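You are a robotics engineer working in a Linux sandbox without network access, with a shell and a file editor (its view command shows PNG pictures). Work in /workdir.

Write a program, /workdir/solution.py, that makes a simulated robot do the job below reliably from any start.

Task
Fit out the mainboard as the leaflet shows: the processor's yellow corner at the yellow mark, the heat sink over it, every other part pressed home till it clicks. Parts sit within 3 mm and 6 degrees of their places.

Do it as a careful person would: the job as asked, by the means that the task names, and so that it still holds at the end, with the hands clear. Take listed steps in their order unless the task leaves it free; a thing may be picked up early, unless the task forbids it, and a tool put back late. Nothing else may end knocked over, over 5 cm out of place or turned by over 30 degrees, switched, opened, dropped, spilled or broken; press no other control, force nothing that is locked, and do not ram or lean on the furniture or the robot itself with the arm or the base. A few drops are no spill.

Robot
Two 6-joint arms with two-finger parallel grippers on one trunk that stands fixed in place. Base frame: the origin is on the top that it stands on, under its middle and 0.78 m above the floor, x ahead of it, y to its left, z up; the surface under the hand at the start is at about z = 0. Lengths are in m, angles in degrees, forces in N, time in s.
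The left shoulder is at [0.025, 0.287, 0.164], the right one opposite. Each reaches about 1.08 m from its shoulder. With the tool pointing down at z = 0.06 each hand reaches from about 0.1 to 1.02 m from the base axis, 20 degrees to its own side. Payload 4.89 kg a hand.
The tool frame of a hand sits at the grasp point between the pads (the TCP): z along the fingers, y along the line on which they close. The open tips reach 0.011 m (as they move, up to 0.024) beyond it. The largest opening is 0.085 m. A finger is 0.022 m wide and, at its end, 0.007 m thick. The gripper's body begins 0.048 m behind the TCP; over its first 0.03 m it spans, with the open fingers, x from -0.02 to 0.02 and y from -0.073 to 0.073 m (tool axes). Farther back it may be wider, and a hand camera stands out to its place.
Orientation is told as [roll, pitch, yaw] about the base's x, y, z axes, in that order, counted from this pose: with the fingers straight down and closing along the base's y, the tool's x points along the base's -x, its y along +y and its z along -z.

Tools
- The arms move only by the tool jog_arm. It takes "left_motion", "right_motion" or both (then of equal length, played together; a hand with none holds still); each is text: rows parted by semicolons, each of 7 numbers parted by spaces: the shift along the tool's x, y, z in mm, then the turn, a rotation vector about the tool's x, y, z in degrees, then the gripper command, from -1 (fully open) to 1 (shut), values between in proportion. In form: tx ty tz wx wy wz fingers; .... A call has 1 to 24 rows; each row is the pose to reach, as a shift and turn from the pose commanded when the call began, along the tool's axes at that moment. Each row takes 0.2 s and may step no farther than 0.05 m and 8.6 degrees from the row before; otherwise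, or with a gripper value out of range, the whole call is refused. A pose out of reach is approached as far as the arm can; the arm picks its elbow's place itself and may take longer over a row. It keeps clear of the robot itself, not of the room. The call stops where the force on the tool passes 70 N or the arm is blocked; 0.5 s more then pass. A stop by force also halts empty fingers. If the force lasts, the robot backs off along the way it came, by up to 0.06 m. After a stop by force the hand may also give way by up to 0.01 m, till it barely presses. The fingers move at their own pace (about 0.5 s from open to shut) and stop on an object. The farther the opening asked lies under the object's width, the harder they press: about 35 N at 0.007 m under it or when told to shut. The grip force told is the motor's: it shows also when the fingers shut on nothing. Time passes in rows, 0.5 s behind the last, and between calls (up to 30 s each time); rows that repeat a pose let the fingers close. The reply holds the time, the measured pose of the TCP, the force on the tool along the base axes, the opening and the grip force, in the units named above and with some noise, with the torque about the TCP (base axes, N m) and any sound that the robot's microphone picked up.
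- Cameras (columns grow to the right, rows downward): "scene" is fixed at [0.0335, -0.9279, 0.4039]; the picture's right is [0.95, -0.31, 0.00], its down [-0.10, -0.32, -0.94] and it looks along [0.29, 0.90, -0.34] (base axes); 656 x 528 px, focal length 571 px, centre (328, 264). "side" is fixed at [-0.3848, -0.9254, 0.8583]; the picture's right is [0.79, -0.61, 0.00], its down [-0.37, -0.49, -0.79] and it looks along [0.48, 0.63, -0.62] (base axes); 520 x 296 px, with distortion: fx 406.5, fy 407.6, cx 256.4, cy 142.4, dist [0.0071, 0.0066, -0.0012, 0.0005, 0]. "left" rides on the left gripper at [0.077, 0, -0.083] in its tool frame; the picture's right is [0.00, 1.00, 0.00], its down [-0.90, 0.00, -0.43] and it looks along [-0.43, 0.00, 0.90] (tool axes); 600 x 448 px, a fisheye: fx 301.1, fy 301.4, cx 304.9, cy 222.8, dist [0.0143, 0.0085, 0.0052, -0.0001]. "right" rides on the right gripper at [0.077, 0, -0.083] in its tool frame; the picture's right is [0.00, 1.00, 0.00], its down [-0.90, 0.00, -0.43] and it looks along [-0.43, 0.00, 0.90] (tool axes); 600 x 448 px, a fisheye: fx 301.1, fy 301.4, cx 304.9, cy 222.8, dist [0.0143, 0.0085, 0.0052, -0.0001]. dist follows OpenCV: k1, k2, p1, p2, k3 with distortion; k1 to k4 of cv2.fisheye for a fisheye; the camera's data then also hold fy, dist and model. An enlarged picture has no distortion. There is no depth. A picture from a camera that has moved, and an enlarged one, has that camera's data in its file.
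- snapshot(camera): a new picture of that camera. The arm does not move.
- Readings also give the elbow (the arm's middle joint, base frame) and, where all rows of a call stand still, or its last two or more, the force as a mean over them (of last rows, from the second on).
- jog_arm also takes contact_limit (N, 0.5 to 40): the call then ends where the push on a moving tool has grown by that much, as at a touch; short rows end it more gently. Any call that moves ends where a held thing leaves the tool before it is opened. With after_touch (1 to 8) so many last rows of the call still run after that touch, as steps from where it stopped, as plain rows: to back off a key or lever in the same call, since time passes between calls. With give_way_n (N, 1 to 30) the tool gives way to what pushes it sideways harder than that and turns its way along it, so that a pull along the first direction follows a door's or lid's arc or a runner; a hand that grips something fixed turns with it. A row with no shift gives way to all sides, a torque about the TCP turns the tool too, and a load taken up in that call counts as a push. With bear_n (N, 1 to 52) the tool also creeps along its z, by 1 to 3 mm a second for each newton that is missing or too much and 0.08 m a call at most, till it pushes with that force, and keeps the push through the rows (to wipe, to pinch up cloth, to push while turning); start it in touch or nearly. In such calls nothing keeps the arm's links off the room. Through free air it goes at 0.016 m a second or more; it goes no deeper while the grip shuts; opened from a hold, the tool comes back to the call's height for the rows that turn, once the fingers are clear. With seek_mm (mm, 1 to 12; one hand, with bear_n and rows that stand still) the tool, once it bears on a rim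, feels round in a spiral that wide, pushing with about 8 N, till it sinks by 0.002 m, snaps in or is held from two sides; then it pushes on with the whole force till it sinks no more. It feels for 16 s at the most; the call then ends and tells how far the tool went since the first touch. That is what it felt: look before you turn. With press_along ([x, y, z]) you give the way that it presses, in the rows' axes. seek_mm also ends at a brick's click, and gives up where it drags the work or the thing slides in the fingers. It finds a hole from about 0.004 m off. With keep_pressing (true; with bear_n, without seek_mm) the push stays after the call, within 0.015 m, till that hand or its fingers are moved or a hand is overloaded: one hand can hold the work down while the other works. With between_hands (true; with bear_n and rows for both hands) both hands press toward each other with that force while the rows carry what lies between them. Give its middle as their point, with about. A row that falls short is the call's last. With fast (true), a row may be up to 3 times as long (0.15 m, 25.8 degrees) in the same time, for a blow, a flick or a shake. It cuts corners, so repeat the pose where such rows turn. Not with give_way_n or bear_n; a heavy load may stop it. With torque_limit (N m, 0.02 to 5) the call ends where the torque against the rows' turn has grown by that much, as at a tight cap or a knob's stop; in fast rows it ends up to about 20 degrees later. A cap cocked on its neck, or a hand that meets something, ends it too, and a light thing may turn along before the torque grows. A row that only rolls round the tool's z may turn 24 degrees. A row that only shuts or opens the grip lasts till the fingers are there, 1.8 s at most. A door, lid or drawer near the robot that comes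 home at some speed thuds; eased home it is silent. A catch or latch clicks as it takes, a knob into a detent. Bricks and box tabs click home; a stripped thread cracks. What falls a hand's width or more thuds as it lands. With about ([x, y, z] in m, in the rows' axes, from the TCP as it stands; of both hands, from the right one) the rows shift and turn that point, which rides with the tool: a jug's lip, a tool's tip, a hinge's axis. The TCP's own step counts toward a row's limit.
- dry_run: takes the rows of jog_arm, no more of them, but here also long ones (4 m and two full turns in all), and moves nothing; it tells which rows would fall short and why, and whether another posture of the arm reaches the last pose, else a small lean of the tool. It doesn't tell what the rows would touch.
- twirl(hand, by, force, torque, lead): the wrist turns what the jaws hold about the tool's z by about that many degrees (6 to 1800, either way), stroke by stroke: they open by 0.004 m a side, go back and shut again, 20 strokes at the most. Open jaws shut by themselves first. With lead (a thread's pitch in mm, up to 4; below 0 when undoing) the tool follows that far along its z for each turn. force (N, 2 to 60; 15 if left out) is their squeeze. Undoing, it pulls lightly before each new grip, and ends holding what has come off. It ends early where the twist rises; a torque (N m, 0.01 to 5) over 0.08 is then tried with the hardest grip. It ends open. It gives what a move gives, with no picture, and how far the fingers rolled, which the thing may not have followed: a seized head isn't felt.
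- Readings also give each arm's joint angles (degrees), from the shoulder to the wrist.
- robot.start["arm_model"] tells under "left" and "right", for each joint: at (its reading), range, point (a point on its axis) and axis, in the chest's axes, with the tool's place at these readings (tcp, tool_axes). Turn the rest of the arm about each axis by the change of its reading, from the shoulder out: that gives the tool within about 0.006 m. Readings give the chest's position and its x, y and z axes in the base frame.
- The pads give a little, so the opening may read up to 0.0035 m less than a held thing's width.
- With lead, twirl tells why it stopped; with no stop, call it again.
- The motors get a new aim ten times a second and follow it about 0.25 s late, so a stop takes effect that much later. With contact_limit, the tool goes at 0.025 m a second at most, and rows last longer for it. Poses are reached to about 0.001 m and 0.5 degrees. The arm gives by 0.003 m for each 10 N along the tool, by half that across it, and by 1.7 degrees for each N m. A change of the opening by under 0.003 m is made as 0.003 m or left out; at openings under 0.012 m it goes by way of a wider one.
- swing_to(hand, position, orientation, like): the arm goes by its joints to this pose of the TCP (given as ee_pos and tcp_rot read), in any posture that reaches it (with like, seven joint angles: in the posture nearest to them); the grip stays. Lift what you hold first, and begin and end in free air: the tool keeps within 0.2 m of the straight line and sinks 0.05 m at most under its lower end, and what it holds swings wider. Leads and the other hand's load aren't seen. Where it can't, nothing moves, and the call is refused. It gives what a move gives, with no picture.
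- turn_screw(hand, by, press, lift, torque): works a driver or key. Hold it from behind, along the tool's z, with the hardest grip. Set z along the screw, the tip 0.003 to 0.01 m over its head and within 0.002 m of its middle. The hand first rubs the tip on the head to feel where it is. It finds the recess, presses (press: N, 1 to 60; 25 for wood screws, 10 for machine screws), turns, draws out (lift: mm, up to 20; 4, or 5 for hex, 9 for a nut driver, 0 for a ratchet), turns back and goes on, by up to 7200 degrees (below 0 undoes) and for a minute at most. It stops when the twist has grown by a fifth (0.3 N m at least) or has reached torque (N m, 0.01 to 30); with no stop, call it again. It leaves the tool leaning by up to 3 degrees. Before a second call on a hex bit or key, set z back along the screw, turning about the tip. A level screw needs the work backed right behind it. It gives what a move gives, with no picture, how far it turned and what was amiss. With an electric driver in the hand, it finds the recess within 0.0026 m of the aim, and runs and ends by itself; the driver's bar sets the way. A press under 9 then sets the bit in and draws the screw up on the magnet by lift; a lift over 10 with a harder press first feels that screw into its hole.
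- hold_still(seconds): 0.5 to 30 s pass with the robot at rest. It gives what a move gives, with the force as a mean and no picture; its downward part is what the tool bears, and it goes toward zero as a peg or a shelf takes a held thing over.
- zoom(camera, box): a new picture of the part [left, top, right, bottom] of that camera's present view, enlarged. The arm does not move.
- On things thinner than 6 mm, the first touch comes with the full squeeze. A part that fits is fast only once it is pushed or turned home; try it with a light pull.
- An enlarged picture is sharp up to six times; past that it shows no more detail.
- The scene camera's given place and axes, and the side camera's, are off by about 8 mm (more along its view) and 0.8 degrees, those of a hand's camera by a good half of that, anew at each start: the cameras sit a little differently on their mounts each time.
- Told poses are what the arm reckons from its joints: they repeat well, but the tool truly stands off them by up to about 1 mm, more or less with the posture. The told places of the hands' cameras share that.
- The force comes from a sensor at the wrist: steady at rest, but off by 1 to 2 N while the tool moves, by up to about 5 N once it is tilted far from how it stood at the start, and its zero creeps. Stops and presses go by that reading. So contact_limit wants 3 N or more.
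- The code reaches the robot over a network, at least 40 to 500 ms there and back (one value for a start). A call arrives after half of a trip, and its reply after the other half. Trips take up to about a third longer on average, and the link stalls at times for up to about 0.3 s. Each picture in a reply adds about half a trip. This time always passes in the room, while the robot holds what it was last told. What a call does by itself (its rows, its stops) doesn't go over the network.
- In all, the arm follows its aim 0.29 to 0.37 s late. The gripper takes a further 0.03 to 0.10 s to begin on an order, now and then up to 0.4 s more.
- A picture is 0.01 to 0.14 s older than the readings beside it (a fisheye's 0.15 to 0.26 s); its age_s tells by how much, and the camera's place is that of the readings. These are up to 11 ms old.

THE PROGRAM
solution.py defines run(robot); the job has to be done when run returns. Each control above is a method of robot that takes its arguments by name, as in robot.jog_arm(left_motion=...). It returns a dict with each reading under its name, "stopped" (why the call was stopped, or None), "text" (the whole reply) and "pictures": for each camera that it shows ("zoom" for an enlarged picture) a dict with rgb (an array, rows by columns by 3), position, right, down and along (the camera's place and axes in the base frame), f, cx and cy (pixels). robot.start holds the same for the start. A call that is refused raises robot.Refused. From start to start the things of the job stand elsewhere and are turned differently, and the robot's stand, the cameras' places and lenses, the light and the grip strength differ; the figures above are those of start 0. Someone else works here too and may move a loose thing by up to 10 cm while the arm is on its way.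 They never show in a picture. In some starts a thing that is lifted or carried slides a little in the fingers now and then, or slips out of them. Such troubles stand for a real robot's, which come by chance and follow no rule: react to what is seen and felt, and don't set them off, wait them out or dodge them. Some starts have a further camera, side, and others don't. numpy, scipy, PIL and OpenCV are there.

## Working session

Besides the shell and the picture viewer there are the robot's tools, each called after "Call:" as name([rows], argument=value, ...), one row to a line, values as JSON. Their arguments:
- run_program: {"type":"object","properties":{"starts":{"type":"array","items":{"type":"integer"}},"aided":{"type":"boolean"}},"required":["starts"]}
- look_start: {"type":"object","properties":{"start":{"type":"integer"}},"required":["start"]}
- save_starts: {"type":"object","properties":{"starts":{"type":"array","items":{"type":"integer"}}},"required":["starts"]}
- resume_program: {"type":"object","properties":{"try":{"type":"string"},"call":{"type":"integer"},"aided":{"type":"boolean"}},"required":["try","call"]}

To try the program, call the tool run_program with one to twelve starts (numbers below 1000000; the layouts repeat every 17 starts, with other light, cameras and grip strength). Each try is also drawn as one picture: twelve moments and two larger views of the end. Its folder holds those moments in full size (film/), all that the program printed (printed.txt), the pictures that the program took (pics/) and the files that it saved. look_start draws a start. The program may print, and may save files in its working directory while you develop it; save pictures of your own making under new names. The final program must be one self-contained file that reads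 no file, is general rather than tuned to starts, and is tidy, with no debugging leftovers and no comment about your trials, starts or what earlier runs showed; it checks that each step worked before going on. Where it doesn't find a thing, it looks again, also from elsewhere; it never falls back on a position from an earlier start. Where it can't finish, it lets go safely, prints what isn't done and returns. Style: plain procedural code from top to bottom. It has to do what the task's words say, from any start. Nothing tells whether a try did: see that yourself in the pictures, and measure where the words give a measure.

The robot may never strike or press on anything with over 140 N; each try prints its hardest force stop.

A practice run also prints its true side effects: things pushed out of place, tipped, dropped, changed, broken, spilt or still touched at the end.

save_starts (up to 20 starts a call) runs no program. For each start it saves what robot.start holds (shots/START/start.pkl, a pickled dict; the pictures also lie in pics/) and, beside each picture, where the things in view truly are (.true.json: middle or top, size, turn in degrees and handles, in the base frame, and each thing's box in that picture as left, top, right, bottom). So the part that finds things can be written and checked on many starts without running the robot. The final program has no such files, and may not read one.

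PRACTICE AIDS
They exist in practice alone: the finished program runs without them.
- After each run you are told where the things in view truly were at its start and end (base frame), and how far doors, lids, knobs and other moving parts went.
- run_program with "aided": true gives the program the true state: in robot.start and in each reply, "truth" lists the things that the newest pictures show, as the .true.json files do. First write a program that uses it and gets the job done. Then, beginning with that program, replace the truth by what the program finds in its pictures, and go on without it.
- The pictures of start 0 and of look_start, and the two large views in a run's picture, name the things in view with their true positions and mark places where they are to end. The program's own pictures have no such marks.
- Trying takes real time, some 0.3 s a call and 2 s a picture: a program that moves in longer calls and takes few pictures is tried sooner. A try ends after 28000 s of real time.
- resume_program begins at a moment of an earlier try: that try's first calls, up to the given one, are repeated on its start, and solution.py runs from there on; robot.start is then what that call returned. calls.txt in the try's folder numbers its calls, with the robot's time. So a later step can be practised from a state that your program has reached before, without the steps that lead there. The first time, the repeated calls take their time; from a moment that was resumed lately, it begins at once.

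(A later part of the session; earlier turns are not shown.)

```bash
cd /workdir && sed -n 520,1000p solution.py
```

```text
QUARTERS = [turn(EZ, 90 * n) for n in range(4)]
HALVES = QUARTERS[::2]
CORNERS = [(x, y) for x in (-1, 1) for y in (-1, 1)]


def moved(pose, pieces):
    return [apply(pose, piece) for piece in pieces]


def finned(length, width, height, count):
    return [block(0, 0, length, width, 0, 2.4)] + [block(0, y, length, 1.5, 2.4, height)
                                                   for y in np.linspace(0.75 - width / 2, width / 2 - 0.75, count)]


def plate(x, y, length, width):
    return np.vstack([block(x, y, length, width, 0, 7), block(x, y, length - 2, width - 2, 7, 8)])


def well(x, y, length, width, foot, top, wall, chamfer=1.5):
    """Four walls round a hole, with a chamfer at its mouth."""
    a, b = length / 2, width / 2
    cut = [(0, foot), (0, top), (wall - chamfer, top), (wall, top - chamfer), (wall, foot)]
    return ([np.array([[x + u, y + s * (b - v), z] for u in (-a, a) for v, z in cut]) for s in (-1, 1)]
            + [np.array([[x + s * (a - v), y + u, z] for u in (wall - b, b - wall) for v, z in cut]) for s in (-1, 1)])


def corner_guides(x, y, length, width, foot, top, leg, wall):
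    return [box(x + u * length / 2, x + u * (length / 2 - p), y + v * width / 2, y + v * (width / 2 - q), foot, top)
            for u, v in CORNERS for p, q in ((leg, wall), (wall, leg))]


def bounds(pieces):
    return [solid(*np.c_[piece.min(axis=0), piece.max(axis=0)].ravel()) for piece in pieces]


def kind(pieces, solids=None, **more):
    shape = make_shape(pieces, max(0.8, np.ptp(np.vstack(pieces), axis=0).max() / 90))
    low, high = shape["corners"].min(axis=0), shape["corners"].max(axis=0)
    return dict(shape=shape, solids=np.array(bounds(pieces) if solids is None else solids), middle=(low + high) / 2,
                size=high - low, radius=np.linalg.norm(high - low) / 2, **more)


def card_kind(tab, rear, front, top, cooler):
    """Its gold tab, its plate, its bracket, its cooler and its connector. It lies on bracket and cooler, at a slope."""
    return kind([box(-0.8, 0.8, -tab / 2, tab / 2, 0, 9), box(-0.8, 0.8, rear, front, 9, top),
                 box(-15, 2.6, front, front + 2, 5.8, top + 12), box(-11, -0.8, -cooler / 2, cooler / 2, 17, top - 4.2),
                 box(-12.6, -0.8, front - 16, front, 19.7, 36)],
                tab=tab, top=top, front=front, bare=(rear + 10, cooler / 2 + 13),
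                slope=np.degrees(4 / (front + cooler / 2)))


MEMORY_ROWS = (-66, -88, 66, 88)
CAPACITORS = [(-57, y) for y in range(-42, 43, 12)] + [(-140, -50), (-140, 10), (-120, 20), (-120, 30)]
PORTS = [(-53, 17, 30), (-29, 17, 30), (-2, 31, 26.5), (32, 17, 33), (58, 21, 30)]
CELL_CLIPS = [piece for n in range(4) for piece in
              moved(shift(-129, -26) @ turn(EZ, 45 + 90 * n), [box(10.4, 13.2, -2.5, 2.5, 12, 20)])]
SEAT_GUIDES = (corner_guides(0, 0, 44.2, 44.2, 17, 20, 10, 2.5) + corner_guides(-115, -80, 39, 39, 12, 18, 7, 2)
               + corner_guides(65, -26, 19.1, 47.1, 12, 18, 7, 2) + corner_guides(65, 26, 19.1, 47.1, 12, 18, 7, 2))
BOARD_FITTINGS = ([block(0, 0, 44.2, 44.2, 12, 16.8), block(-115, -80, 31, 30, 12, 14)]
                  + [block(65, y, 11, 38, 12, 14) for y in (-26, 26)]
                  + [block(-78, y, 6, 7, 12, 24) for y in MEMORY_ROWS]
                  + [cone(2.5, 2.5, 12, 32, 0, y, 12) for y in (-40, 40)] + [cone(8.5, 8.5, 12, 17, -129, -26)])
BOARD_WELLS = ([(40 * u, 40 * v, 10, 10, 12, 21.4, 2.65) for u, v in CORNERS] + [(-91, -46, 11.6, 11.6, 12, 19, 3.05)]
               + [(-5, y, 139.6, 7.7, 12, 21, 2.8) for y in MEMORY_ROWS]
               + [(-95, 47, 8.2, 91, 12, 22, 3), (-135, 72, 8.2, 41, 12, 22, 3)])
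HOLDER_WELLS = [(19, -4, 8.2, 91, 8, 16.5, 3), (-19, 10, 8.2, 41, 8, 16.5, 3)]
RACK_WELLS = [(0, y, 139.6, 7.7, 8, 16, 2.8) for y in (-40.5, -13.5, 13.5, 40.5)]
TRAY_WELLS = ([(100, y, 11.4, 11.4, 8, 17.2, 3.35) for y in (4, -32, -68, -104)]
              + [(100, -143.8, 12.1, 12.1, 8, 14.6, 3.27)])


def fixture_kind(pieces, wells, more_solids=()):
    return kind(pieces + [piece for row in wells for piece in well(*row)],
                bounds(pieces) + [post(*row[:4], row[5]) for row in wells] + list(more_solids))


KINDS = {
    "processor": kind([block(0, 0, 37.5, 37.5, 0, 1.2), block(0, 0, 36.4, 29, 1.2, 4.4),
                       prism([(-17.5, 13.5), (-6, 13.5), (-17.5, 2)], 4.4, 4.5)],
                      [post(0, 0, 37.5, 37.5, 1.2), post(0, 0, 36.4, 29, 4.4)]),
    "regulator heat sink": kind(finned(14, 42, 24, 11), [post(0, 0, 14, 42, 24)]),
    "chipset heat sink": kind(finned(34, 34, 18, 9), [post(0, 0, 34, 34, 18)]),
    "beeper": kind([cone(7, 7, 0, 11.2), cone(7, 6.2, 11.2, 12), cone(4.55, 4.55, 12, 12.05), cone(2.4, 2.4, -4.5, 0),
                    cone(1.6, 2.4, -5.5, -4.5)], [post(0, 0, 14, 14, 12), post(0, 0, 4.8, 4.8, 0, -5.5)]),
    "coin cell": kind([cone(9.1, 10, 0, 0.9), cone(10, 10, 0.9, 3.2)], [post(0, 0, 20, 20, 3.2)]),
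    "memory stick": kind([block(0, 0, 133, 1.3, 0, 9), box(-66.5, -46.3, -2.6, 2.6, 9, 35.6),
                          box(-46.3, 66.5, -2.6, 2.6, 9, 35.6)]
                         + [block(12 * n - 35.7, 0, 2.1, 4, 35.6, 35.7) for n in range(8)],
                         [post(0, 0, 133, 1.3, 9), post(0, 0, 133, 5.2, 35.6, 9)]),
    "round heat sink": kind([prism([(u * p, v * q) for u, v in CORNERS
                                    for p, q in ((48, 43), (46.5, 46.5), (43, 48))], 0, 3),
                             block(0, 0, 55.8, 55.8, 27, 30), cone(12, 12, 30, 30.1)]
                            + corner_guides(0, 0, 55.8, 55.8, 30, 35, 12, 2.4)
                            + [cone(2.9, 2.9, 3, 3.05, x, y, 12) for x in (-40, 0, 40) for y in (-40, 40)],
                            [post(0, 0, 96, 96, 3), post(0, 0, 55.8, 55.8, 30)]
                            + bounds(corner_guides(0, 0, 55.8, 55.8, 30, 35, 12, 2.4))),
    "push pin": kind([cone(7, 7, 10, 23.2), cone(7, 6.2, 23.2, 24), cone(5.5, 7, 8, 10), cone(5.5, 5.5, 0, 8),
                      cone(2, 2, -7, 0), cone(1.1, 2, -8.5, -7)],
                     [post(0, 0, 14, 14, 24), post(0, 0, 4, 4, 0, -8.5)]),
    "fan": kind([block(0, 0, 50, 50, 0, 15), cone(23, 23, 15, 15.05), cone(9, 9, 15, 15.1)], [post(0, 0, 50, 50, 15)]),
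    "blue card": card_kind(84, -68.3, 78.3, 58, 67.4),
    "yellow card": card_kind(34, -35.8, 53, 54, 24.2),
    "board": fixture_kind([box(-162, 92, -138, 154, 0, 8)] + BOARD_FITTINGS + SEAT_GUIDES + CELL_CLIPS
                          + [block(0, 0, 34, 34, 16.8, 17), cone(4, 4, 17, 17.1, -129, -26, 12),
                             prism([(-34, 34), (-18, 34), (-34, 18)], 12, 12.8)], BOARD_WELLS,
                          [solid(-150, 80, -114, 130, 0, 12), *[post(x, 120, size, 21, top) for x, size, top in PORTS],
                           solid(-66, -12, -115, -104, 0, 27), *[post(x, y, 7, 7, 22) for x, y in CAPACITORS],
                           *[post(-5, y, 140, 7, 21) for y in (-99, -77, 77, 99)],
                           *[post(x, y, 26, 26, 17) for x in (-144, 74) for y in (-109, 125)]]),
    "tray": fixture_kind([plate(45.5, -68, 155, 200)], TRAY_WELLS,
                         [post(0, 0, 28, 28, 14.8), post(0, -58, 14, 14, 14.8)]),
    "rack": fixture_kind([plate(0, 0, 156, 112)], RACK_WELLS),
    "holder": fixture_kind([plate(0, 0, 80, 176)], HOLDER_WELLS),
    "leaflet": kind([box(0, 192, -208, 208, 0, 1.5), apply(turn(EY, 26), box(0, 1.5, -208, 208, 0, 315))],
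                    [*carried(turn(EY, 25), solid(0, 16, -208, 208, 0, 325)), solid(0, 192, -208, 208, 0, 2),
                     solid(100, 192, -170, 170, 0, 200)]),
}
ROOM = np.array([solid(-150, 1200, -1500, 1200, -50, 0), solid(-45, 45, -45, 45, 0, 130, 10),
                 solid(-90, -90, 0, 0, 0, 450, 45), solid(800, 1500, -1500, 1200, 0, 700)])
NEXT_STATION = np.array([solid(150, 800, -1500, -585, 0, 130),
                         solid(520, 800, -1500, -640, 0, 300)])  # y counts from the board
LEAFLET_ZONE = carried(shift(530) @ turn(EY, 24), solid(0, 250, -350, 350, 0, 335))  # kept clear of till it is found

things = {}  # by name: kind and pose
fitted = {}  # by a part's name: its step of the job


def solids_of(name):
    return carried(things[name]["pose"], KINDS[things[name]["kind"]]["solids"])


def middle_of(name):
    return apply(things[name]["pose"], KINDS[things[name]["kind"]]["middle"])


def arm_solids(hand, q, working_end):
    tool, links = arm_at(hand, q)
    return np.vstack([links, carried(tool, HAND_BODY), carried(tool, working_end)])


def in_hand(name):
    return name in riders or any(load and load[0] == name for load in held.values())


def on_bench(but=()):
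    """The solids of the arms' feet and of all things that aren't in a hand."""
    return np.vstack([FOOT] + [solids_of(name) for name in things if name not in but and not in_hand(name)])


def standing_about(but=()):
    """All solids that an arm has to keep clear of, apart from the arms."""
    next_station = carried(shift(y=things["board"]["pose"][1, 3] if "board" in things else 0), NEXT_STATION)
    return np.vstack([ROOM, next_station, grown(FOOT, OWN_ROOM), on_bench(but)]
                     + [LEAFLET_ZONE] * ("leaflet" not in things))


# ---------------------------------------------------------------- getting about

LOW_THINGS = np.array([solid(-150, 1200, -1500, 1200, -50, 30)])  # where things may lie that haven't been seen
ASIDE, BEHIND = np.array([-60, -18, 95, 77, 90]), np.array([-162, 5, 65, 70, 90])  # postures of a waiting arm


def arm_room(hand, tool, around):
    """By how much the arm keeps clear of these solids, of itself and of its joints' ends; below 0 where it doesn't."""
    q = joints_for(hand, tool)
    if q is None:
        return -99.0
    links, body = arm_at(hand, q)[1], carried(tool, HAND_BODY)
    outer = np.vstack([body, carried(tool, finger_solids(WIDEST, WIDEST)), links[4:]])
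    return min(gap(body, around) - 5, gap(grown(links[2:], link_room), around), gap(body, links[3:5]) - 5,
               gap(outer, np.vstack([links[:2], FOOT])) - OWN_ROOM, 2 * np.abs(q[:, None] - JOINT_RANGE).min() - 8)


def working_end(hand):
    """The fingers and what they hold, as solids in the tool's frame."""
    fingers = finger_solids(*sorted((opening_of(hand), max(opening_of(hand), opening_asked[hand]))))
    loads = [held[hand], *riders.items()] if held[hand] else []
    return np.vstack([fingers] + [carried(pose, KINDS[things[name]["kind"]]["solids"]) for name, pose in loads])


def sweep(hand, start, goal, straight):
    """Poses from start to goal along which the joints turn evenly: on a straight line, or round the arm's base."""
    first, last = joints_for(hand, start), joints_for(hand, goal)
    if first is None or last is None:
        return None
    base = apply(MIRROR[hand], SHOULDER)
    a, b = start[:3, 3] - base, goal[:3, 3] - base
    poses = []
    for share in np.linspace(0, 1, 61):
        pose = arm_at(hand, first + share * (last - first))[0]
        way = a + share * (b - a)
        if not straight:
            way[:2] = (pose[:3, 3] - base)[:2]
        pose[:3, 3] = base + way
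        poses.append(pose)
    return poses


def paced(poses, stride):
    """Rows along this path that start and end gently."""
    steps = [to_step(inverse(a) @ b) for a, b in zip(poses, poses[1:])]
    run = np.cumsum([0] + [max(np.linalg.norm(s[:3]) / stride, np.linalg.norm(s[3:]) / 7.5) + 1e-9 for s in steps])
    whole, count = run[-1], int(run[-1]) + 1
    marks = np.linspace(0, whole, count + 1)[1:-1] if whole < 2 else np.linspace(0.5, whole - 0.5, count)
    places = np.interp(marks, run, np.arange(len(poses)))
    return [between(poses[int(n)], poses[int(n) + 1], n % 1) for n in places] + [poses[-1]]


def path_is_clear(hand, poses, around):
    """The working end may begin and end close to things, but has to keep well clear of them on the way."""
    end = working_end(hand)
    own = np.vstack([around, LOW_THINGS])
    at_ends = [gap(carried(pose, end), own) for pose in (poses[0], poses[-1])]
    least = min(0.0, *(arm_room(hand, pose, around) - 0.5 for pose in (poses[0], poses[-1])))
    joints = [joints_for(hand, pose) for pose in poses]
    if any(q is None for q in joints) or np.abs(np.diff(joints, axis=0)).max() > 25:
        return False
    for pose, q in zip(poses, joints):
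        if arm_room(hand, pose, around) < least:
            return False
        need = min(12, *(room - 0.5 + 0.3 * np.linalg.norm((pose - at)[:2, 3])
                         for room, at in zip(at_ends, (poses[0], poses[-1]))))
        if gap(carried(pose, end), np.vstack([own, arm_at(hand, q)[1][:2]])) < need:
            return False
    return True


def leg(hand, start, goal, around, before=()):
    """Rows that follow those before from one pose up, across and down to another, as low as is safe; else None."""
    for height in (0, 70, 100, 140, 190, 260, 340, 420):
        if height == 0 or height > min(start[2, 3], goal[2, 3]):
            up, over = (shift(z=max(0, height - pose[2, 3])) @ pose for pose in (start, goal))
            for straight in (True, False):
                across = sweep(hand, up, over, straight)
                poses = [start, *line(start, up), *across[1:-1], over, *line(over, goal)] if across else None
                if poses and path_is_clear(hand, [start] + paced(poses, 15), around):
                    rows = [*before, *paced(poses, 30 if held[hand] else 45)]
                    if robot_agrees(hand, rows):
                        return rows
    return None


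def route(hand, goal):
    """Rows that lead the tool to the goal, if need be by way of a posture with the arm drawn in."""
    other = arm_solids(OTHER[hand], joints_of(OTHER[hand]), working_end(OTHER[hand]))
    start, around = aim_of(hand), np.vstack([standing_about(), grown(other, OWN_ROOM)])
    if arm_room(hand, goal, around) < -3:
        return None
    rows, last = leg(hand, start, goal, around), joints_for(hand, goal)
    for swing, wrist in ((10, last[5]), (last[0], last[5]), (-30, joints_of(hand)[5]), (35, 0)):
        if rows is None:
            via = arm_at(hand, [swing, -18, 103, 85, 90, wrist])[0]
            first = leg(hand, start, via, around)
            rows = first and leg(hand, via, goal, around, first)
    return rows


def is_across(hand, pose):
    """Whether this is well on the other arm's side."""
    return (MIRROR[hand] @ pose)[1, 3] > 200


def is_parked(hand, posture):
    return np.abs(joints_of(hand)[:5] - posture).max() < 6


def park(hand, posture):
    """Swings an arm out of the other one's way."""
    if not (held[hand] or is_parked(hand, BEHIND) or is_parked(hand, posture)):
        jog(hand, route(hand, arm_at(hand, [*posture, np.clip(joints_of(hand)[5], -90, 90)])[0]) or [])


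def travel(hand, goal, onward=()):
    """Takes the tool through free air to a goal from which it can go on to these poses. Gives why not, or None."""
    if now.get("hand") != hand or is_across(hand, goal):
        park(OTHER[hand], BEHIND if is_across(hand, goal) else ASIDE)
        now["hand"] = hand
    for _ in range(2):
        rows = route(hand, goal)
        if rows and (not onward or robot_agrees(hand, [*rows, *onward])):
            return jog(hand, rows)
        if is_parked(OTHER[hand], BEHIND):
            break
        park(OTHER[hand], BEHIND)
    return "no way there"


def other_arm(hand):
    """The other arm as solids: as it stands if it holds something, else as far out of this hand's way as it gets."""
    if held[OTHER[hand]]:
        return arm_solids(OTHER[hand], joints_of(OTHER[hand]), finger_solids(*[grip_width[OTHER[hand]]] * 2))
    return arm_at(OTHER[hand], [*BEHIND, 0])[1]


def all_round(hand, but=()):
    """All that this hand has to keep clear of."""
    return np.vstack([standing_about(but), grown(other_arm(hand), OWN_ROOM)])


# ---------------------------------------------------------------- looking with a hand's camera

CAMERA = frame([77, 0, -83], EY, np.array([-0.4292, 0, 0.9033]))  # in the tool's frame, as drawn
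mount = dict(left=CAMERA, right=CAMERA)  # how each camera truly sits


def zoom(hand, points):
    """An enlarged picture that takes in these points."""
    lens, tool = now["robot"].start["pictures"][hand], tool_of(hand)
    wide = dict(pose=tool @ mount[hand], f=np.array([lens["f"], lens["fy"]]),
                centre=np.array([lens["cx"], lens["cy"]]), dist=list(lens["dist"]))
    pixels, size = project(wide, points), np.array(lens["rgb"].shape[1::-1])
    half = np.clip(np.ptp(pixels, axis=0).max() / 2, 30, size.min() / 2)
    middle = np.clip((pixels.min(axis=0) + pixels.max(axis=0)) / 2, half, size - half)
    picture = call("zoom", camera=hand, box=np.r_[middle - half, middle + half].tolist())["pictures"]["zoom"]
    return dict(rgb=picture["rgb"], f=picture["f"], centre=np.array([picture["cx"], picture["cy"]]) - 0.5,
                pose=wide["pose"], hand=hand, tool=tool, opening=opening_of(hand), subject=points, covers=[],
                arms=np.vstack([arm_at(side, joints_of(side))[1] for side in HANDS]))


def ball(centre, radius):
    return centre + radius * np.vstack([np.eye(3), -np.eye(3)])


def with_covers(view, name):
    """Notes in the view what may stand in front of this thing."""
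    load = held[view["hand"]]
    own = finger_solids(view["opening"], view["opening"])
    if load and load[0] != name:
        own = np.vstack([own, carried(load[1], KINDS[things[load[0]]["kind"]]["solids"])])
    view["covers"] = np.vstack([on_bench([name]), carried(view["tool"], own), other_arm(view["hand"])])
    return view


def best_fit(shape, starts, views, slack, axes, favour, reaches=(2.0, 1.2, 0.7, 0.5)):
    """The best pose and score of a shape fitted from the first of these poses on and, less favoured, from the rest."""
    fits = [fit_edges(shape, start, views, slack, reaches, axes) for start in starts]
    return fits[np.argmax([score * (favour if number else 1) for number, (_, score) in enumerate(fits)])]


def fit_thing(name, views, slack, axes, starts=(), favour=0.65, **options):
    """Fits a thing to these views, from its known pose on and from these others."""
    return best_fit(KINDS[things[name]["kind"]]["shape"], [things[name]["pose"], *starts],
                    [with_covers(view, name) for view in views], slack, axes, favour, **options)


def round_about(pose, by=2.5):
    return [shift(*apply(quarter, by * EX)) @ pose for quarter in QUARTERS]


def aimed_at(centre, distance, slant, azimuth):
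    """The tool's pose when its camera looks at this point from there."""
    side = turn(EZ, azimuth)
    toward = (side @ turn(EY, slant))[:3, 2]
    return frame(centre + distance * toward, -side[:3, 1], -toward) @ inverse(CAMERA)


def viewpoint(hand, points, distance, name=None, unlike=(), slants=(25, 5, 45)):
    """The nearest pose of the tool from which the camera sees these points, from another side than those given."""
    centre, start = points.mean(axis=0), joints_of(hand)
    around, options = all_round(hand), []
    covers = np.vstack([on_bench([name]), other_arm(hand)])
    for slant in slants:
        for azimuth in range(0, 360, 20):
            tool = aimed_at(centre, distance, slant, azimuth)
            q, toward = joints_for(hand, tool), apply(tool, CAMERA[:3, 3]) - centre
            if q is not None and all(angle_between(toward, other) > 28 for other in unlike):
                options.append((np.abs(q - start).max() + 3 * abs(slant - slants[0]), tool))
    best = (np.inf, None)
    for effort, tool in sorted(options, key=lambda option: option[0]):
        if effort >= best[0]:
            break
        if gap(carried(tool, working_end(hand)), around) > 12 and arm_room(hand, tool, around) > 14:
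            eye, own = apply(tool, CAMERA[:3, 3]), arm_at(hand, joints_for(hand, tool))[1][:2]
            effort += 300 * behind(np.vstack([covers, own]), points, eye).mean()
            best = min(best, (effort, tool), key=lambda option: option[0])
    return best[1]


def look_from(hand, tool, subject):
    """A list with an enlarged picture of these points from this pose of the tool; empty if it doesn't get there."""
    if not held[hand]:
        opening_asked[hand] = WIDEST
    return [zoom(hand, subject)] if tool is not None and travel(hand, tool) is None else []


def look_round(hand, points, name=None, count=2, nearest=155):
    """Enlarged pictures of these points from several sides."""
    centre = points.mean(axis=0)
    radius = np.linalg.norm(points - centre, axis=1).max()
    views, sides = [], []
    for _ in range(count + 2):
        tools = (viewpoint(hand, points, nearest + radius + farther, name, sides) for farther in (0, 65, 165))
        tool = next((tool for tool in tools if tool is not None), None)
        if tool is None or len(views) == count:
            break
        sides.append(apply(tool, CAMERA[:3, 3]) - centre)
        views += look_from(hand, tool, ball(centre, 1.15 * radius + 10))
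    return views


def outline_of(name):
    """The corners of the box round a thing, drawn in a little."""
    form = KINDS[things[name]["kind"]]
    return apply(things[name]["pose"], form["middle"] + 0.45 * form["size"] * box(-1, 1, -1, 1, -1, 1))


# ---------------------------------------------------------------- how each part is taken and where it goes

SPINS = [turn(EZ, degrees) for degrees in range(0, 360, 15)]
ALL_ROUND, HALF_ROUND = range(-180, 180, 15), range(0, -181, -15)  # tilts; half will do for a part with two like sides


def pinches(centre, closing, width, face, tilts, depths, offsets=(0,), up=EZ, drawback=0.0):
    """Ways to take a part by two opposite faces, each with a cost that falls as more of the face is under the pads.

    face gives their half sizes, across and up. The tool is tilted about the line on which it closes;
    its tips go past the centre by a depth, and it stands beside it by an offset.
    """
    axes = frame(np.array(centre, float), np.cross(closing, up), up)
    grid = np.linspace(-0.95, 0.95, 20)
    points = np.array([[u * face[0], 0, v * face[1]] for u in grid for v in grid])
    found = []
    for tilt in tilts:
        way = turn(EY, tilt) @ DOWN
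        across, ahead = points @ way[:3, 0], points @ way[:3, 2]
        for depth in depths:
            for offset in offsets:
                inset = np.minimum(11 - np.abs(across - offset), depth - ahead)
                area = 4 * face[0] * face[1] * np.clip(inset / 1.5, 0, 1).mean()
                cost = drawback + 15 / np.sqrt(area + 1e-3) + 0.04 * abs(offset)
                pose = axes @ way @ shift(offset, 0, depth - tip_ahead(width))
                found += [dict(pose=pose @ side, width=width, cost=cost, way=(int(np.argmax(closing)), tilt, n))
                          for n, side in enumerate(HALVES) if area > min(14, 2 * face[0] * face[1])]
    return found


def card_pinches(name):
    """By its top edge, by its bracket, by its plate on either side of its cooler, and across its height."""
    front, top, tab = (KINDS[name][measure] for measure in ("front", "top", "tab"))
    return (pinches((0, 0, top - 1.5), EX, 3, (30, 1.5), (0,), (1.3,))
            + pinches((-6.2, front + 1, top + 6), EY, 2, (8.8, 6), range(-180, 180, 10), range(0, 8), range(-9, 10),
                      drawback=3)
            + [grasp for y in KINDS[name]["bare"] for grasp in
               pinches((0, y, top - 6), EX, 1.6, (11, 6), (0, -20, 20, -40, 40), (0, 5), (0, -4, 4), drawback=5)]
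            + [grasp for y, foot, drawback in ((0, 0, 3), (-tab / 2 - 14, 9, 4), (tab / 2 + 14, 9, 4)) for grasp in
               pinches((0, y, (foot + top) / 2), EZ, top - foot, (10, 0.8), (0, 180), (1.5, 2.5, 5, 8), up=EX,
                       drawback=drawback)])


@cache
def any_pinches(kind_name):
    """Ways to take a part anywhere by a thin piece, or a plain block by any faces: poor holds, for tight corners."""
    found, pieces, is_round = [], KINDS[kind_name]["solids"], HANDLING[kind_name]["turns"] is SPINS
    for piece, (closing, up) in product(pieces, [(EZ, EX)] if is_round else [(EZ, EX), (EX, EZ), (EY, EZ)]):
        half_width, *face = np.abs([closing, np.cross(closing, up), up]) @ piece[12:15]
        for tilt in [] if half_width > min(face) and len(pieces) > 1 else [0] if is_round else ALL_ROUND:
            across, along = np.abs(turn(EY, tilt)[:3:2, :3:2]) @ face
            offsets = [0] if is_round else np.linspace(-across - 4, across + 4, 2 * int(across / 8) + 3)
            depths = np.arange(3 - along, along, 3.5)
            found += pinches(piece[:3], closing, 2 * half_width, face, [tilt], depths, offsets, up)
    levers = (np.linalg.norm(apply(inverse(grasp["pose"]), KINDS[kind_name]["middle"])) for grasp in found)
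    return [dict(grasp, cost=grasp["cost"] + 0.02 * lever) for grasp, lever in zip(found, levers)]


STEPS = (0, -3, 3, -5, 5, -7, 7, -9, 9)
# turns: how the part may be turned and still be the same. entry: how far over its seat it begins to meet it.
# clicks: whether it has to be pressed home. stands: where it can be stood up, if not on the bench.
# A grasp with sink is made that much lower, with the finger tips down on the ground, or they would ride up on the part.
# short: how far over its seat it is let go, to be pressed home afterwards. lean: how far the tool may lean at its seat.
HANDLING = {
    "processor": dict(turns=[np.eye(4)], entry=3, clicks=False,
                      stands=("tray", [shift(z=14.8) @ quarter for quarter in QUARTERS]),
                      grasps=pinches((0, 0, 2.2), EX, 37.5, (15, 2.2), (0,), (1.9, 1.2))
                      + pinches((0, 0, 2.2), EX, 37.5, (15, 2.2), ALL_ROUND, (-4, -2, 0, 1.2, 3), STEPS, drawback=1)),
    "regulator heat sink": dict(turns=HALVES, entry=4, clicks=True,
                                grasps=pinches((0, 0, 13), EX, 14, (20, 11), (0, -15), (3, 0, -3))
                                + pinches((0, 0, 12), EX, 14, (20, 11), HALF_ROUND[2:], (-10, -5, 0), drawback=0.5)
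                                + pinches((0, 0, 12), EY, 42, (7, 12), HALF_ROUND, (-3, 0, 3, 5), STEPS, drawback=0.3)),
    "chipset heat sink": dict(turns=HALVES, entry=4, clicks=True,
                              grasps=[grasp for closing in (EY, EX) for grasp in
```

```bash
cd /workdir && sed -n 1000,1420p solution.py
```

```text
                              grasps=[grasp for closing in (EY, EX) for grasp in
                                      pinches((0, 0, 9), closing, 34, (17, 9), HALF_ROUND, (-2, 1, 4), (0, -5, 5))]),
    "beeper": dict(turns=SPINS, entry=5.5, clicks=True,
                   stands=("tray", [shift(*TRAY_WELLS[4][:2], 14.6)]),
                   grasps=pinches((0, 0, 6), EY, 14, (2.5, 6), HALF_ROUND, (2, 3, 4, 5), STEPS)
                   + pinches((0, 0, 3.25), EZ, 17.5, (4, 4), (0, -15, 15), (4,), up=EX, drawback=2)),
    "coin cell": dict(turns=SPINS, entry=4.5, clicks=True, short=2.5, lean=50, stands=("tray", [shift(0, -58, 14.8)]),
                      grasps=pinches((0, 0, 1.6), EY, 20, (3, 1.6), (-30, -45), (2, 3), (-7, -8))
                      + pinches((0, 0, 1.6), EY, 20, (3, 1.6), HALF_ROUND, (2, 3, 4), STEPS, drawback=1)
                      + [dict(grasp, sink=1.4) for grasp in
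                         pinches((0, 0, 1.6), EY, 20, (8, 1.6), (0, -180), (1.0, 0.6), STEPS, drawback=3)
                         + pinches((0, 0, 1.6), EY, 20, (3, 1.6), HALF_ROUND[1:-1], (1,), STEPS, drawback=3)]),
    "memory stick": dict(turns=[np.eye(4)], entry=7, clicks=True,
                         stands=("rack", [shift(*row[:2], 8.2) @ half for row in RACK_WELLS for half in HALVES]),
                         grasps=pinches((0, 0, 24), EY, 5.2, (55, 11.6), (0, -15, 15), (2, -2), (0, -20, 20, -40, 40))
                         + pinches((0, 0, 24), EY, 5.2, (55, 11.6), (0,), (-5.5, -8.6), (0, -30, 30), drawback=1)
                         + [grasp for x in range(-52, 53, 13) for depth, drawback in ((1.9, 1.6), (2.5, 1), (5, 1))
                            for grasp in pinches((x, 0, 17.8), EZ, 35.6, (14, 2.6), (0, 180), (depth,), up=EY,
                                                 drawback=drawback + 0.1 * (0 < abs(x) < 52))]),
    "round heat sink": dict(turns=HALVES, entry=12.5, clicks=False,
                            grasps=[grasp for closing in (EX, EY) for grasp in
                                    pinches((0, 0, 28.5), closing, 55.8, (14, 1.5), (0,), (6,))]),
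    "push pin": dict(turns=SPINS, entry=8.5, clicks=True,
                     stands=("tray", [shift(*row[:2], 17.2) for row in TRAY_WELLS[:4]]),
                     grasps=pinches((0, 0, 17), EY, 14, (2.5, 7), HALF_ROUND, (2, 3, 4, 5, 6.5), STEPS)
                     + pinches((0, 0, 7.75), EZ, 32.5, (4, 4), (0, -15, 15), (4,), up=EX, drawback=2)),
    "fan": dict(turns=QUARTERS, entry=5, clicks=True,
                grasps=pinches((0, 0, 7.5), EY, 50, (20, 7.5), HALF_ROUND, (-1, 2, 4), (0, -5, 5))),
    "blue card": dict(turns=[np.eye(4)], entry=7.7, clicks=True, short=5.5, lean=72,
                      grasps=card_pinches("blue card"),
                      stands=("holder", [shift(*HOLDER_WELLS[0][:2], 8.2) @ half for half in HALVES])),
    "yellow card": dict(turns=[np.eye(4)], entry=7.7, clicks=True, short=5.5, lean=72,
                        grasps=card_pinches("yellow card"),
                        stands=("holder", [shift(*HOLDER_WELLS[1][:2], 8.2) @ half for half in HALVES])),
}

# The leaflet's steps in their order: the part, what it goes on, and its place there.
JOB = ([("processor", "board", shift(0, 0, 17))]
       + [("regulator heat sink", "board", shift(65, y, 14)) for y in (26, -26)]
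       + [("chipset heat sink", "board", shift(-115, -80, 14)), ("coin cell", "board", shift(-129, -26, 17)),
          ("beeper", "board", shift(-91, -46, 19))]
       + [("memory stick", "board", shift(-5, y, 14.3)) for y in MEMORY_ROWS]
       + [("round heat sink", "board", shift(0, 0, 21.4))]
       + [("push pin", "round heat sink", shift(x, y, 3)) for x, y in ((40, 40), (-40, -40), (40, -40), (-40, 40))]
       + [("fan", "round heat sink", shift(0, 0, 30)),
          ("yellow card", "board", shift(-135, 72, 14.5)), ("blue card", "board", shift(-95, 47, 14.3))])


# ---------------------------------------------------------------- planning a move


def lean_costs(poses, grasp, limit, low_camera):
    """For each pose of a part, what it costs that the tool leans, and that its camera is on the low side."""
    lean = np.degrees(np.arccos(np.clip(-poses[:, 2, :3] @ grasp["pose"][:3, 2], -1, 1)))
    dip = np.maximum(0, -poses[:, 2, :3] @ grasp["pose"][:3, 0])
    return np.where(lean <= limit, 1.5 * (lean / limit) ** 2 + low_camera * dip, np.inf)


def fits(kind_name, grasp):
    """Whether the fingers keep clear of the rest of the part in this grasp."""
    if "fits" not in grasp:
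        fingers = carried(grasp["pose"], finger_solids(grasp["width"] + 2, grasp["width"] + 6))
        grasp["fits"] = gap(fingers, KINDS[kind_name]["solids"], 1) > 0.9
    return grasp["fits"]


def cheapest_reach(hand, grasp, poses, costs, around, wrist, known, finger_room=0.5):
    """Of these poses of a part, the one at which the hand holds it with most ease: its cost, number and wrist angle."""
    best = (np.inf, None, None)
    fingers = finger_solids(grasp["width"], grasp["width"] + 4)
    for n in np.argsort(costs):
        if costs[n] >= best[0]:
            break
        tool, key = poses[n] @ grasp["pose"], (hand, n, grasp["way"], *grasp["pose"][:3, 3] // 8)
        room = gap(carried(tool, fingers), around, 4) if known.get(key, (0,))[0] >= 0 else -99
        cost = costs[n] + 0.12 * (4 - room) ** 2
        if room > finger_room and cost < best[0]:
            if key not in known:
                passed = (tool, tool @ shift(z=-45), shift(z=25) @ tool)
                known[key] = min(arm_room(hand, pose, around) for pose in passed), joints_for(hand, tool)
            room, q = known[key]
            cost += 0.05 * max(0, 15 - room) + abs(q[5] - wrist) / 500 if room >= 0 else np.inf
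            if cost < best[0]:
                best = cost, n, q[5]
    return best


def plan_move(name, targets, lean_limit, shunned=(), drawbacks=0.0, grasps=()):
    """The best hand and grasp to bring a part to one of these poses, or None.

    shunned lists what has failed: hands, hands with ways to grasp, and None for each time that no plan was found;
    then the fingers may brush other things. Gives the hand, the grasp, how the part's frame is turned for it,
    and the target's number.
    """
    if len(targets) == 0:
        return None
    handling = HANDLING[things[name]["kind"]]
    starts = things[name]["pose"] @ np.array(handling["turns"])
    targets = shift(z=handling.get("short", 0.7)) @ np.array(targets)
    around = {hand: all_round(hand, [name]) for hand in HANDS}
    grasps = grasps or handling["grasps"]
    ways, leans = {grasp["way"]: grasp for grasp in grasps}, {}
    for way, grasp in ways.items():
        at_start, at_end = lean_costs(starts, grasp, 62, 0.2), lean_costs(targets, grasp, lean_limit, 1.5) + drawbacks
        leans[way] = at_start.min() + at_end.min(), at_start, at_end
    awkward = {hand: 0.8 * (hand != now["hand"]) + 1.5 * is_across(hand, starts[0]) + 0.8 * shunned.count(hand)
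               for hand in HANDS}
    options = [(grasp["cost"] + awkward[hand] + 2.0 * failures, hand, grasp)
               for grasp in grasps for hand in HANDS
               if (failures := shunned.count((hand, grasp["way"]))) < 2]
    best, known_starts, known_ends = (np.inf, None), {}, {}
    for cost, hand, grasp in sorted(options, key=lambda option: option[0] + leans[option[2]["way"]][0]):
        least, at_start, at_end = leans[grasp["way"]]
        if cost + least >= best[0]:
            break
        if not fits(NAMES[name], grasp):
            continue
        first, start, wrist = cheapest_reach(hand, grasp, starts, at_start, around[hand], joints_of(hand)[5],
                                             known_starts, 0.5 - min(2, shunned.count(None)))
        if cost + first + at_end.min() < best[0]:
            second, end, _ = cheapest_reach(hand, grasp, targets, at_end, around[hand], wrist, known_ends)
            if cost + first + second < best[0]:
                best = cost + first + second, (hand, grasp, handling["turns"][start], end)
    return best[1]


def free_spots(name, count=5):
    """Places on the bench with room round them, near the part and the board."""
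    radius = KINDS[things[name]["kind"]]["radius"]
    around = standing_about([name])[1:]
    spots = [np.array([x, y, 0.0]) for x in range(160, 661, 25) for y in range(-480, 481, 25)]
    part, board = middle_of(name), middle_of("board")
    spots.sort(key=lambda spot: np.linalg.norm(spot - part) + 1.2 * np.linalg.norm(spot - board))
    chosen = []
    for spot in spots:
        if len(chosen) < count and all(np.linalg.norm(spot - other) > 70 for other in chosen):
            if gap(rod(spot, spot + 60 * EZ, radius)[None], around) > 24:
                chosen.append(spot)
    return chosen


def resting_poses(name, attitudes):
    """The part's poses when it is laid on the bench at a free spot, turned in one of these ways."""
    form = KINDS[things[name]["kind"]]
    poses = []
    for spot in free_spots(name):
        for attitude in attitudes:
            centred = attitude @ shift(*-form["middle"])
            lowest = apply(centred, form["shape"]["corners"])[:, 2].min()
            poses += [shift(*spot[:2], -lowest) @ turn(EZ, yaw) @ centred for yaw in range(0, 360, 45)]
    return poses


def placed_on(fixture, places):
    """The poses of these places on a fixture, or on the bench."""
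    return (things[fixture]["pose"] if fixture else np.eye(4)) @ np.array(places).reshape(-1, 4, 4)


def free_stands(name):
    """Where the part can be stood upright: on what, and its poses there."""
    handling, own = HANDLING[things[name]["kind"]], KINDS[things[name]["kind"]]["solids"]
    if "stands" not in handling:
        return None, resting_poses(name, [np.eye(4)])
    fixture, places = handling["stands"]
    if fixture not in things:
        return None, []
    around = standing_about([name, fixture])
    return fixture, [place @ spin for place in places for spin in handling["turns"]
                     if gap(carried(things[fixture]["pose"] @ place, own), around) > 2]


def lying_places(name):
    return None, resting_poses(name, steady_attitudes(name))


def tipping_move(name, shunned):
    """For a part that is upside down: a move that lets it go on its side or aslant, so that it falls over; or None.

    A thin part may first have to be laid on its stand, where it can be taken aslant.
    """
    if level_attitude(things[name]["pose"]) is not UPSIDE_DOWN:
        return None
    for tilt, height in product((70, 78) if is_thin(name) else (90, 60), (0, 5, 11)):
        places = [shift(z=height) @ pose for pose in resting_poses(name, turn(EY, tilt) @ np.array(QUARTERS))]
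        plan = plan_move(name, places, 72, shunned)
        if plan:
            return plan, None, places
    stand, places = free_stands(name)
    places = [place @ shift(z=KINDS[NAMES[name]]["size"][2]) @ UPSIDE_DOWN for place in places if is_thin(name)]
    plan = plan_move(name, placed_on(stand, places), 72, shunned)
    return plan and (plan, stand, places)


def freeing_move(name, shunned=()):
    """A move to the open bench by any hold, where the part is let go as near to lying steady as can be; or None."""
    pose, places, drawbacks = things[name]["pose"], [], []
    for steady, share, height in product(steady_attitudes(name), (1, 0.75, 0.5, 0.25), (0, 5, 11)):
        up = pose[:3, :3] @ steady[2, :3]
        righting = turn(np.cross(up, EZ) + 1e-6 * pose[:3, 0], share * angle_between(up, EZ))
        places += [shift(z=height) @ place for place in resting_poses(name, [righting @ shift(*-pose[:3, 3]) @ pose])]
        drawbacks += [0.2 * height + (1 - share) * angle_between(up, EZ) / 20] * (len(places) - len(drawbacks))
    plans = (plan_move(name, places, 72, shunned, np.array(drawbacks), grasps)
             for grasps in (HANDLING[NAMES[name]]["grasps"], any_pinches(NAMES[name])))
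    plan = next(filter(None, plans), None)
    return plan and (plan, None, places)


def offers_at(meeting, giver, grasp, grasps, around):
    """The grasps by which the other hand can take a part that is held out in this pose, the best first."""
    tool = meeting @ grasp["pose"]
    if tool[2, 2] > -0.2 or arm_room(giver, tool, around) < 15:
        return []
    arm = arm_solids(giver, joints_for(giver, tool), finger_solids(grasp["width"], grasp["width"]))
    around = np.vstack([around, grown(arm, OWN_ROOM)])
    return [offer for offer in sorted(grasps, key=lambda offer: offer["cost"])
            if offer["way"][:2] == (1, 0) and abs((offer["pose"] - grasp["pose"])[0, 3]) > 65
            and all(arm_room(OTHER[giver], meeting @ offer["pose"] @ shift(z=-back), around) > 15 for back in (0, 45))]


def plan_hand_over(name):
    """A hand and a grasp by which to hold a part out, the part's pose then, and the other hand's grasps; or None."""
    grasps, pose = HANDLING[things[name]["kind"]]["grasps"], things[name]["pose"][None]
    around = standing_about([name])
    meetings = [shift(x, 0, z) @ quarter @ turn(EX, roll) for x, z in ((330, 130), (280, 190))
                for quarter in HALVES + QUARTERS[1::2] for roll in (45, -45)]
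    takings = [(cheapest_reach(hand, grasp, pose, lean_costs(pose, grasp, 62, 0), around, 0, {}, -0.8)[0]
                + grasp["cost"], hand, grasp)
               for hand in HANDS for grasp in grasps if grasp["width"] > 20 and abs(grasp["pose"][0, 3]) > 20]
    for cost, giver, grasp in sorted(takings, key=lambda taking: taking[0] + 2 * is_across(taking[1], pose[0])):
        for meeting in meetings if cost < np.inf else []:
            offers = offers_at(meeting, giver, grasp, grasps, around)
            if offers:
                return giver, grasp, meeting, offers
    return None


def holds_on(name, hand, pose, around):
    """For each way to grasp a part in this pose, the best grasp of this hand with its cost; the cheapest first."""
    known, found = {}, {}
    for grasp in sorted(HANDLING[NAMES[name]]["grasps"], key=lambda grasp: grasp["cost"]):
        lean = lean_costs(pose[None], grasp, 62, 0)
        if grasp["way"] not in found and lean < np.inf and fits(NAMES[name], grasp):
            cost = grasp["cost"] + cheapest_reach(hand, grasp, pose[None], lean, around, 0, known)[0]
            found.update({grasp["way"]: (cost, grasp)} if cost < np.inf else {})
    return sorted(found.values(), key=lambda hold: hold[0])


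def plan_parting(name, other):
    """For a card with another stuck to it: a hand, a grasp, where to hold it out and a grasp of the other; or None."""
    pose, stuck = things[name]["pose"], inverse(things[name]["pose"]) @ things[other]["pose"]
    around = standing_about([name, other])
    for hand in sorted(HANDS, key=lambda hand: is_across(hand, pose)):
        for _, grasp in holds_on(name, hand, pose, standing_about([name])):
            for half in HALVES:
                meeting = shift(330, 0, 150) @ half @ turn(EY, -90 * np.sign(pose[2, 0])) @ shift(*-stuck[:3, 3] / 2)
                tool = meeting @ grasp["pose"]
                if (MIRROR[hand] @ tool)[1, 3] < -50 and arm_room(hand, tool, around) > 15:
                    arm = grown(arm_solids(hand, joints_for(hand, tool), finger_solids(WIDEST, WIDEST)), 3 * OWN_ROOM)
                    in_the_way = np.vstack([around, arm, carried(meeting, KINDS[NAMES[name]]["solids"])])
                    for _, offer in holds_on(other, OTHER[hand], meeting @ stuck, in_the_way):
                        return hand, grasp, meeting, offer
    return None


# ---------------------------------------------------------------- planning a push

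TIPS = dict(pose=DOWN @ shift(z=-tip_ahead(0)), width=0, way=None)  # the shut finger tips on a spot, as a grasp
# How the tips may be held for a push along x, each with a cost: upright or leaning, broadside or edge first.
TIP_HOLDS = [(0.04 * abs(tilt), turn(axis, tilt) @ quarter) for quarter in QUARTERS[:2]
             for axis, tilt in [(EX, 0), *product((EX, EY), (25, -25, 45, -45))]]
pushed = []  # where the tips have been set for a push, and which way they went


def tips_at(spot):
    return carried(spot @ TIPS["pose"], finger_solids(0, 0))


def tips_behind(own, start, hold):
    """Where the tips nearly touch these solids when they come along the x of a pose, so held; None if they pass by."""
    tips = tips_at(hold)
    hold = shift(z=-(tips[:, 2] - extents(tips)[:, 2]).min()) @ hold
    for _ in range(6):
        start = start @ shift(gap(tips_at(start @ hold), own, 99) - 1.5)
    touches = gap(tips_at(start @ hold), own) < 2 and gap(tips_at(start @ shift(6) @ hold), own) < -1.2
    return start @ hold if touches else None


def finger_places(name):
    """The fingers, as solids, in a spread of the grasps that a part allows as it lies."""
    handling, found = HANDLING[NAMES[name]], {}
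    poses = things[name]["pose"] @ np.array(handling["turns"])
    for grasp in sorted(handling["grasps"], key=lambda grasp: -grasp["cost"]):
        for tool in poses[lean_costs(poses, grasp, 50, 0) < np.inf] @ grasp["pose"]:
            if fits(NAMES[name], grasp):
                key = (*tool[:3, 3] // 15, *np.abs(tool[:3, 1]) // 0.3, *tool[:3, 2] // 0.4)
                found[key] = carried(tool, finger_solids(grasp["width"], grasp["width"] + 4))
    return list(found.values())


def room_gains(name, steps, around, fingers):
    """How much more room a part, and fingers round it, have after each of these steps; till it runs into something."""
    own, rooms, deepest = solids_of(name), [], 0.0
    walls = around[around[:, 2] + extents(around)[:, 2] > (own[:, 2] - extents(own)[:, 2]).min() + 1]
    probes = [rod(point, point + 0.1 * EZ, 0)[None] for point in outline_of(name)]
    if HANDLING[NAMES[name]]["turns"] is SPINS:
        radius, _, length = KINDS[NAMES[name]]["size"] / 2
        reach = max(0.1, length - radius) * things[name]["pose"][:3, 2]
        own = rod(middle_of(name) - reach, middle_of(name) + reach, radius)[None]
    for step in steps:
        deepest = max(deepest, min(0, gap(own, walls)) - 1 - gap(carried(step, own), walls, 1))
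        if deepest > 0 and len(rooms) > 3:
            break
        near = carried(inverse(step), walls)
        grip_room = max([-4] + [gap(solids, near, 3) for solids in fingers])
        room = 0.5 * np.mean([gap(probe, near, 22) for probe in probes]) + 2 * grip_room - 0.2 * len(rooms)
        rooms.append(rooms[0] - deepest if deepest > 0 else room)
    return np.r_[-99, -99, np.array(rooms[2:]) - rooms[0]]


def tip_spots(name, start):
    """Where the tips can be set to move a part along the x of a pose at its middle: behind it, or on it if it is flat.

    Gives for each a cost, the spot, and how hard they are to bear down there.
    """
    pose, form, spots = things[name]["pose"], KINDS[NAMES[name]], []
    _, sides, heights = apply(inverse(start) @ pose, form["shape"]["corners"]).T
    sides = (0, 0.4 * sides.min(), 0.4 * sides.max()) if np.ptp(sides) > 40 else (0, -5, 5)
    levels = np.linspace(heights.min() + 1.2, heights.max() - 2, min(4, 1 + int(np.ptp(heights) / 4)))
    for side, height, (cost, hold) in product(sides, levels, TIP_HOLDS):
        spot = tips_behind(solids_of(name), start @ shift(-form["radius"] - 40, side, height), hold)
        spots += [] if spot is None else [(cost + 0.1 * abs(height) + 0.05 * abs(side), spot, 0)]
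    for aside, spin in product([(0, 0), *CORNERS], SPINS[:12:2] if np.ptp(heights) < 7 else []):
        spots.append((2 + abs(aside[0]), start @ shift(*4 * np.array(aside), heights.max()) @ spin, 6))
    return spots


def plan_pushes(name, least_gain):
    """The pushes that gain a part this much room: for each a cost, the tips' spot, the load on them, and the step."""
    around, fingers, pushes = standing_about([name]), finger_places(name), []
    form = KINDS[NAMES[name]]
    lengthwise = turn(EZ, heading(things[name]["pose"][:3, np.argmax(form["size"])]))
    for spin in lengthwise @ np.array(SPINS if form["radius"] < 40 else SPINS[::3]):
        steps = [shift(*length * spin[:3, 0]) for length in range(0, 131, 5)]
        gains = room_gains(name, steps, around, fingers)
        for cost, spot, load in tip_spots(name, shift(*middle_of(name)) @ spin) if gains.max() > least_gain else []:
            free = takewhile(lambda step: gap(tips_at(step @ spot), around, 1) > 0, steps[:6 if load else len(gains)])
            best = np.argmax(np.r_[-99, gains[1:len(list(free))]])
            if gains[best] > least_gain:
                tried = sum(np.linalg.norm(spot[:3, 3] - at) < 25 and way @ spin[:3, 0] > 0.9 for at, way in pushed)
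                pushes += [(cost + 5 * tried - gains[best], spot @ half, load, steps[best]) for half in HALVES]
    return pushes


# ---------------------------------------------------------------- finding out how the hands' cameras sit


def level_grid(low, high, z, pitch):
    """Points on a level, in rows by y and columns by x."""
    x, y = np.meshgrid(np.arange(low[0], high[0], pitch), np.arange(low[1], high[1], pitch))
    return np.dstack([x, y, np.full(x.shape, float(z))])


def features(view, grid):
    """Marked spots in the picture as seen from straight above: places on the grid, descriptions, pixels; or None."""
    pixels = project(view, grid).astype(np.float32)
    grey = cv2.cvtColor(sample(view["rgb"], pixels), cv2.COLOR_RGB2GRAY)
    sift = cv2.SIFT_create(3000, contrastThreshold=0.02)
    spots = {spot.pt: cv2.KeyPoint(*spot.pt, spot.size, 0, spot.response, spot.octave)
             for spot in sift.detect(grey, in_picture(view, pixels, 8).astype(np.uint8))}
    if len(spots) < 50:
        return None
    spots, descriptions = sift.compute(grey, list(spots.values()))
    places = np.array([spot.pt for spot in spots]).reshape(-1, 2) - 0.25
    return places, descriptions, sample(pixels, places)


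def feature_tracks(views):
    """Rows of a spot's number, a view's number and the pixel, for spots of the first view that others show too."""
    (places, descriptions, pixels), *others = [view["features"] for view in views]
    rows = [[n, 0, *pixel] for n, pixel in enumerate(pixels)]
    for number, other in enumerate(others, 1):
        for best, second in cv2.BFMatcher().knnMatch(descriptions, other[1], k=2):
            apart = np.linalg.norm(places[best.queryIdx] - other[0][best.trainIdx])
            if best.distance < 0.7 * second.distance and apart < 120:
                rows.append([best.queryIdx, number, *other[2][best.trainIdx]])
    rows = np.array(rows)
    spot = rows[:, 0].astype(int)
    return rows[np.bincount(spot)[spot] >= 4]


def ray_misses(guess, tools, seen_in, ways, spot, weight):
    """By how much the rays to each spot miss their common point.

    The guess holds how the camera sits, and how far the tool stood off its reading at each view.
    """
    poses, offsets = tools @ CAMERA @ from_step(guess[:6]), guess[6:].reshape(-1, 3)
    eyes, ways = (poses[:, :3, 3] + offsets)[seen_in, :, None], poses[seen_in, :3, :3] @ ways[:, :, None]
    across = (np.eye(3) - ways * ways.transpose(0, 2, 1)) * np.sqrt(weight)[:, None, None]
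    normal, side = np.zeros((spot.max() + 1, 3, 3)), np.zeros((spot.max() + 1, 3, 1))
    np.add.at(normal, spot, across @ across)
    np.add.at(side, spot, across @ across @ eyes)
    points = np.linalg.solve(normal + 1e-12 * np.eye(3), side)
    return np.r_[(across @ (points[spot] - eyes)).ravel(), 0.3 * offsets.ravel()]


def fit_mount(views, centre):
    """How the camera sits, from views of the board; None where they don't agree."""
    grid = level_grid(centre - 100, centre + 100, centre[2], 0.22)
    views = [dict(view, features=found) for view in views if (found := features(view, grid))]
    rows = feature_tracks(views) if len(views) > 4 else []
    if len(rows) < 150:
        return None
    spot, seen_in = np.unique(rows[:, 0], return_inverse=True)[1], rows[:, 1].astype(int)
    ways = np.array([rays(dict(views[n], pose=np.eye(4)), pixel) for n, pixel in zip(seen_in, rows[:, 2:])])
    tools, guess, weight = np.array([view["tool"] for view in views]), np.zeros(6 + 3 * len(views)), np.ones(len(rows))
    for tolerance in (3, 1, 0.5, 0.3, 0.3):
        fit = least_squares(ray_misses, guess, args=(tools, seen_in, ways, spot, weight), max_nfev=6)
        guess, miss = fit.x, np.linalg.norm(fit.fun.reshape(-1, 3)[:len(rows)], axis=1) / np.sqrt(weight)
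        weight = 1 / (1 + (miss / tolerance) ** 2) ** 2
    return CAMERA @ from_step(guess[:6]) if np.median(miss) < 0.25 else None
```

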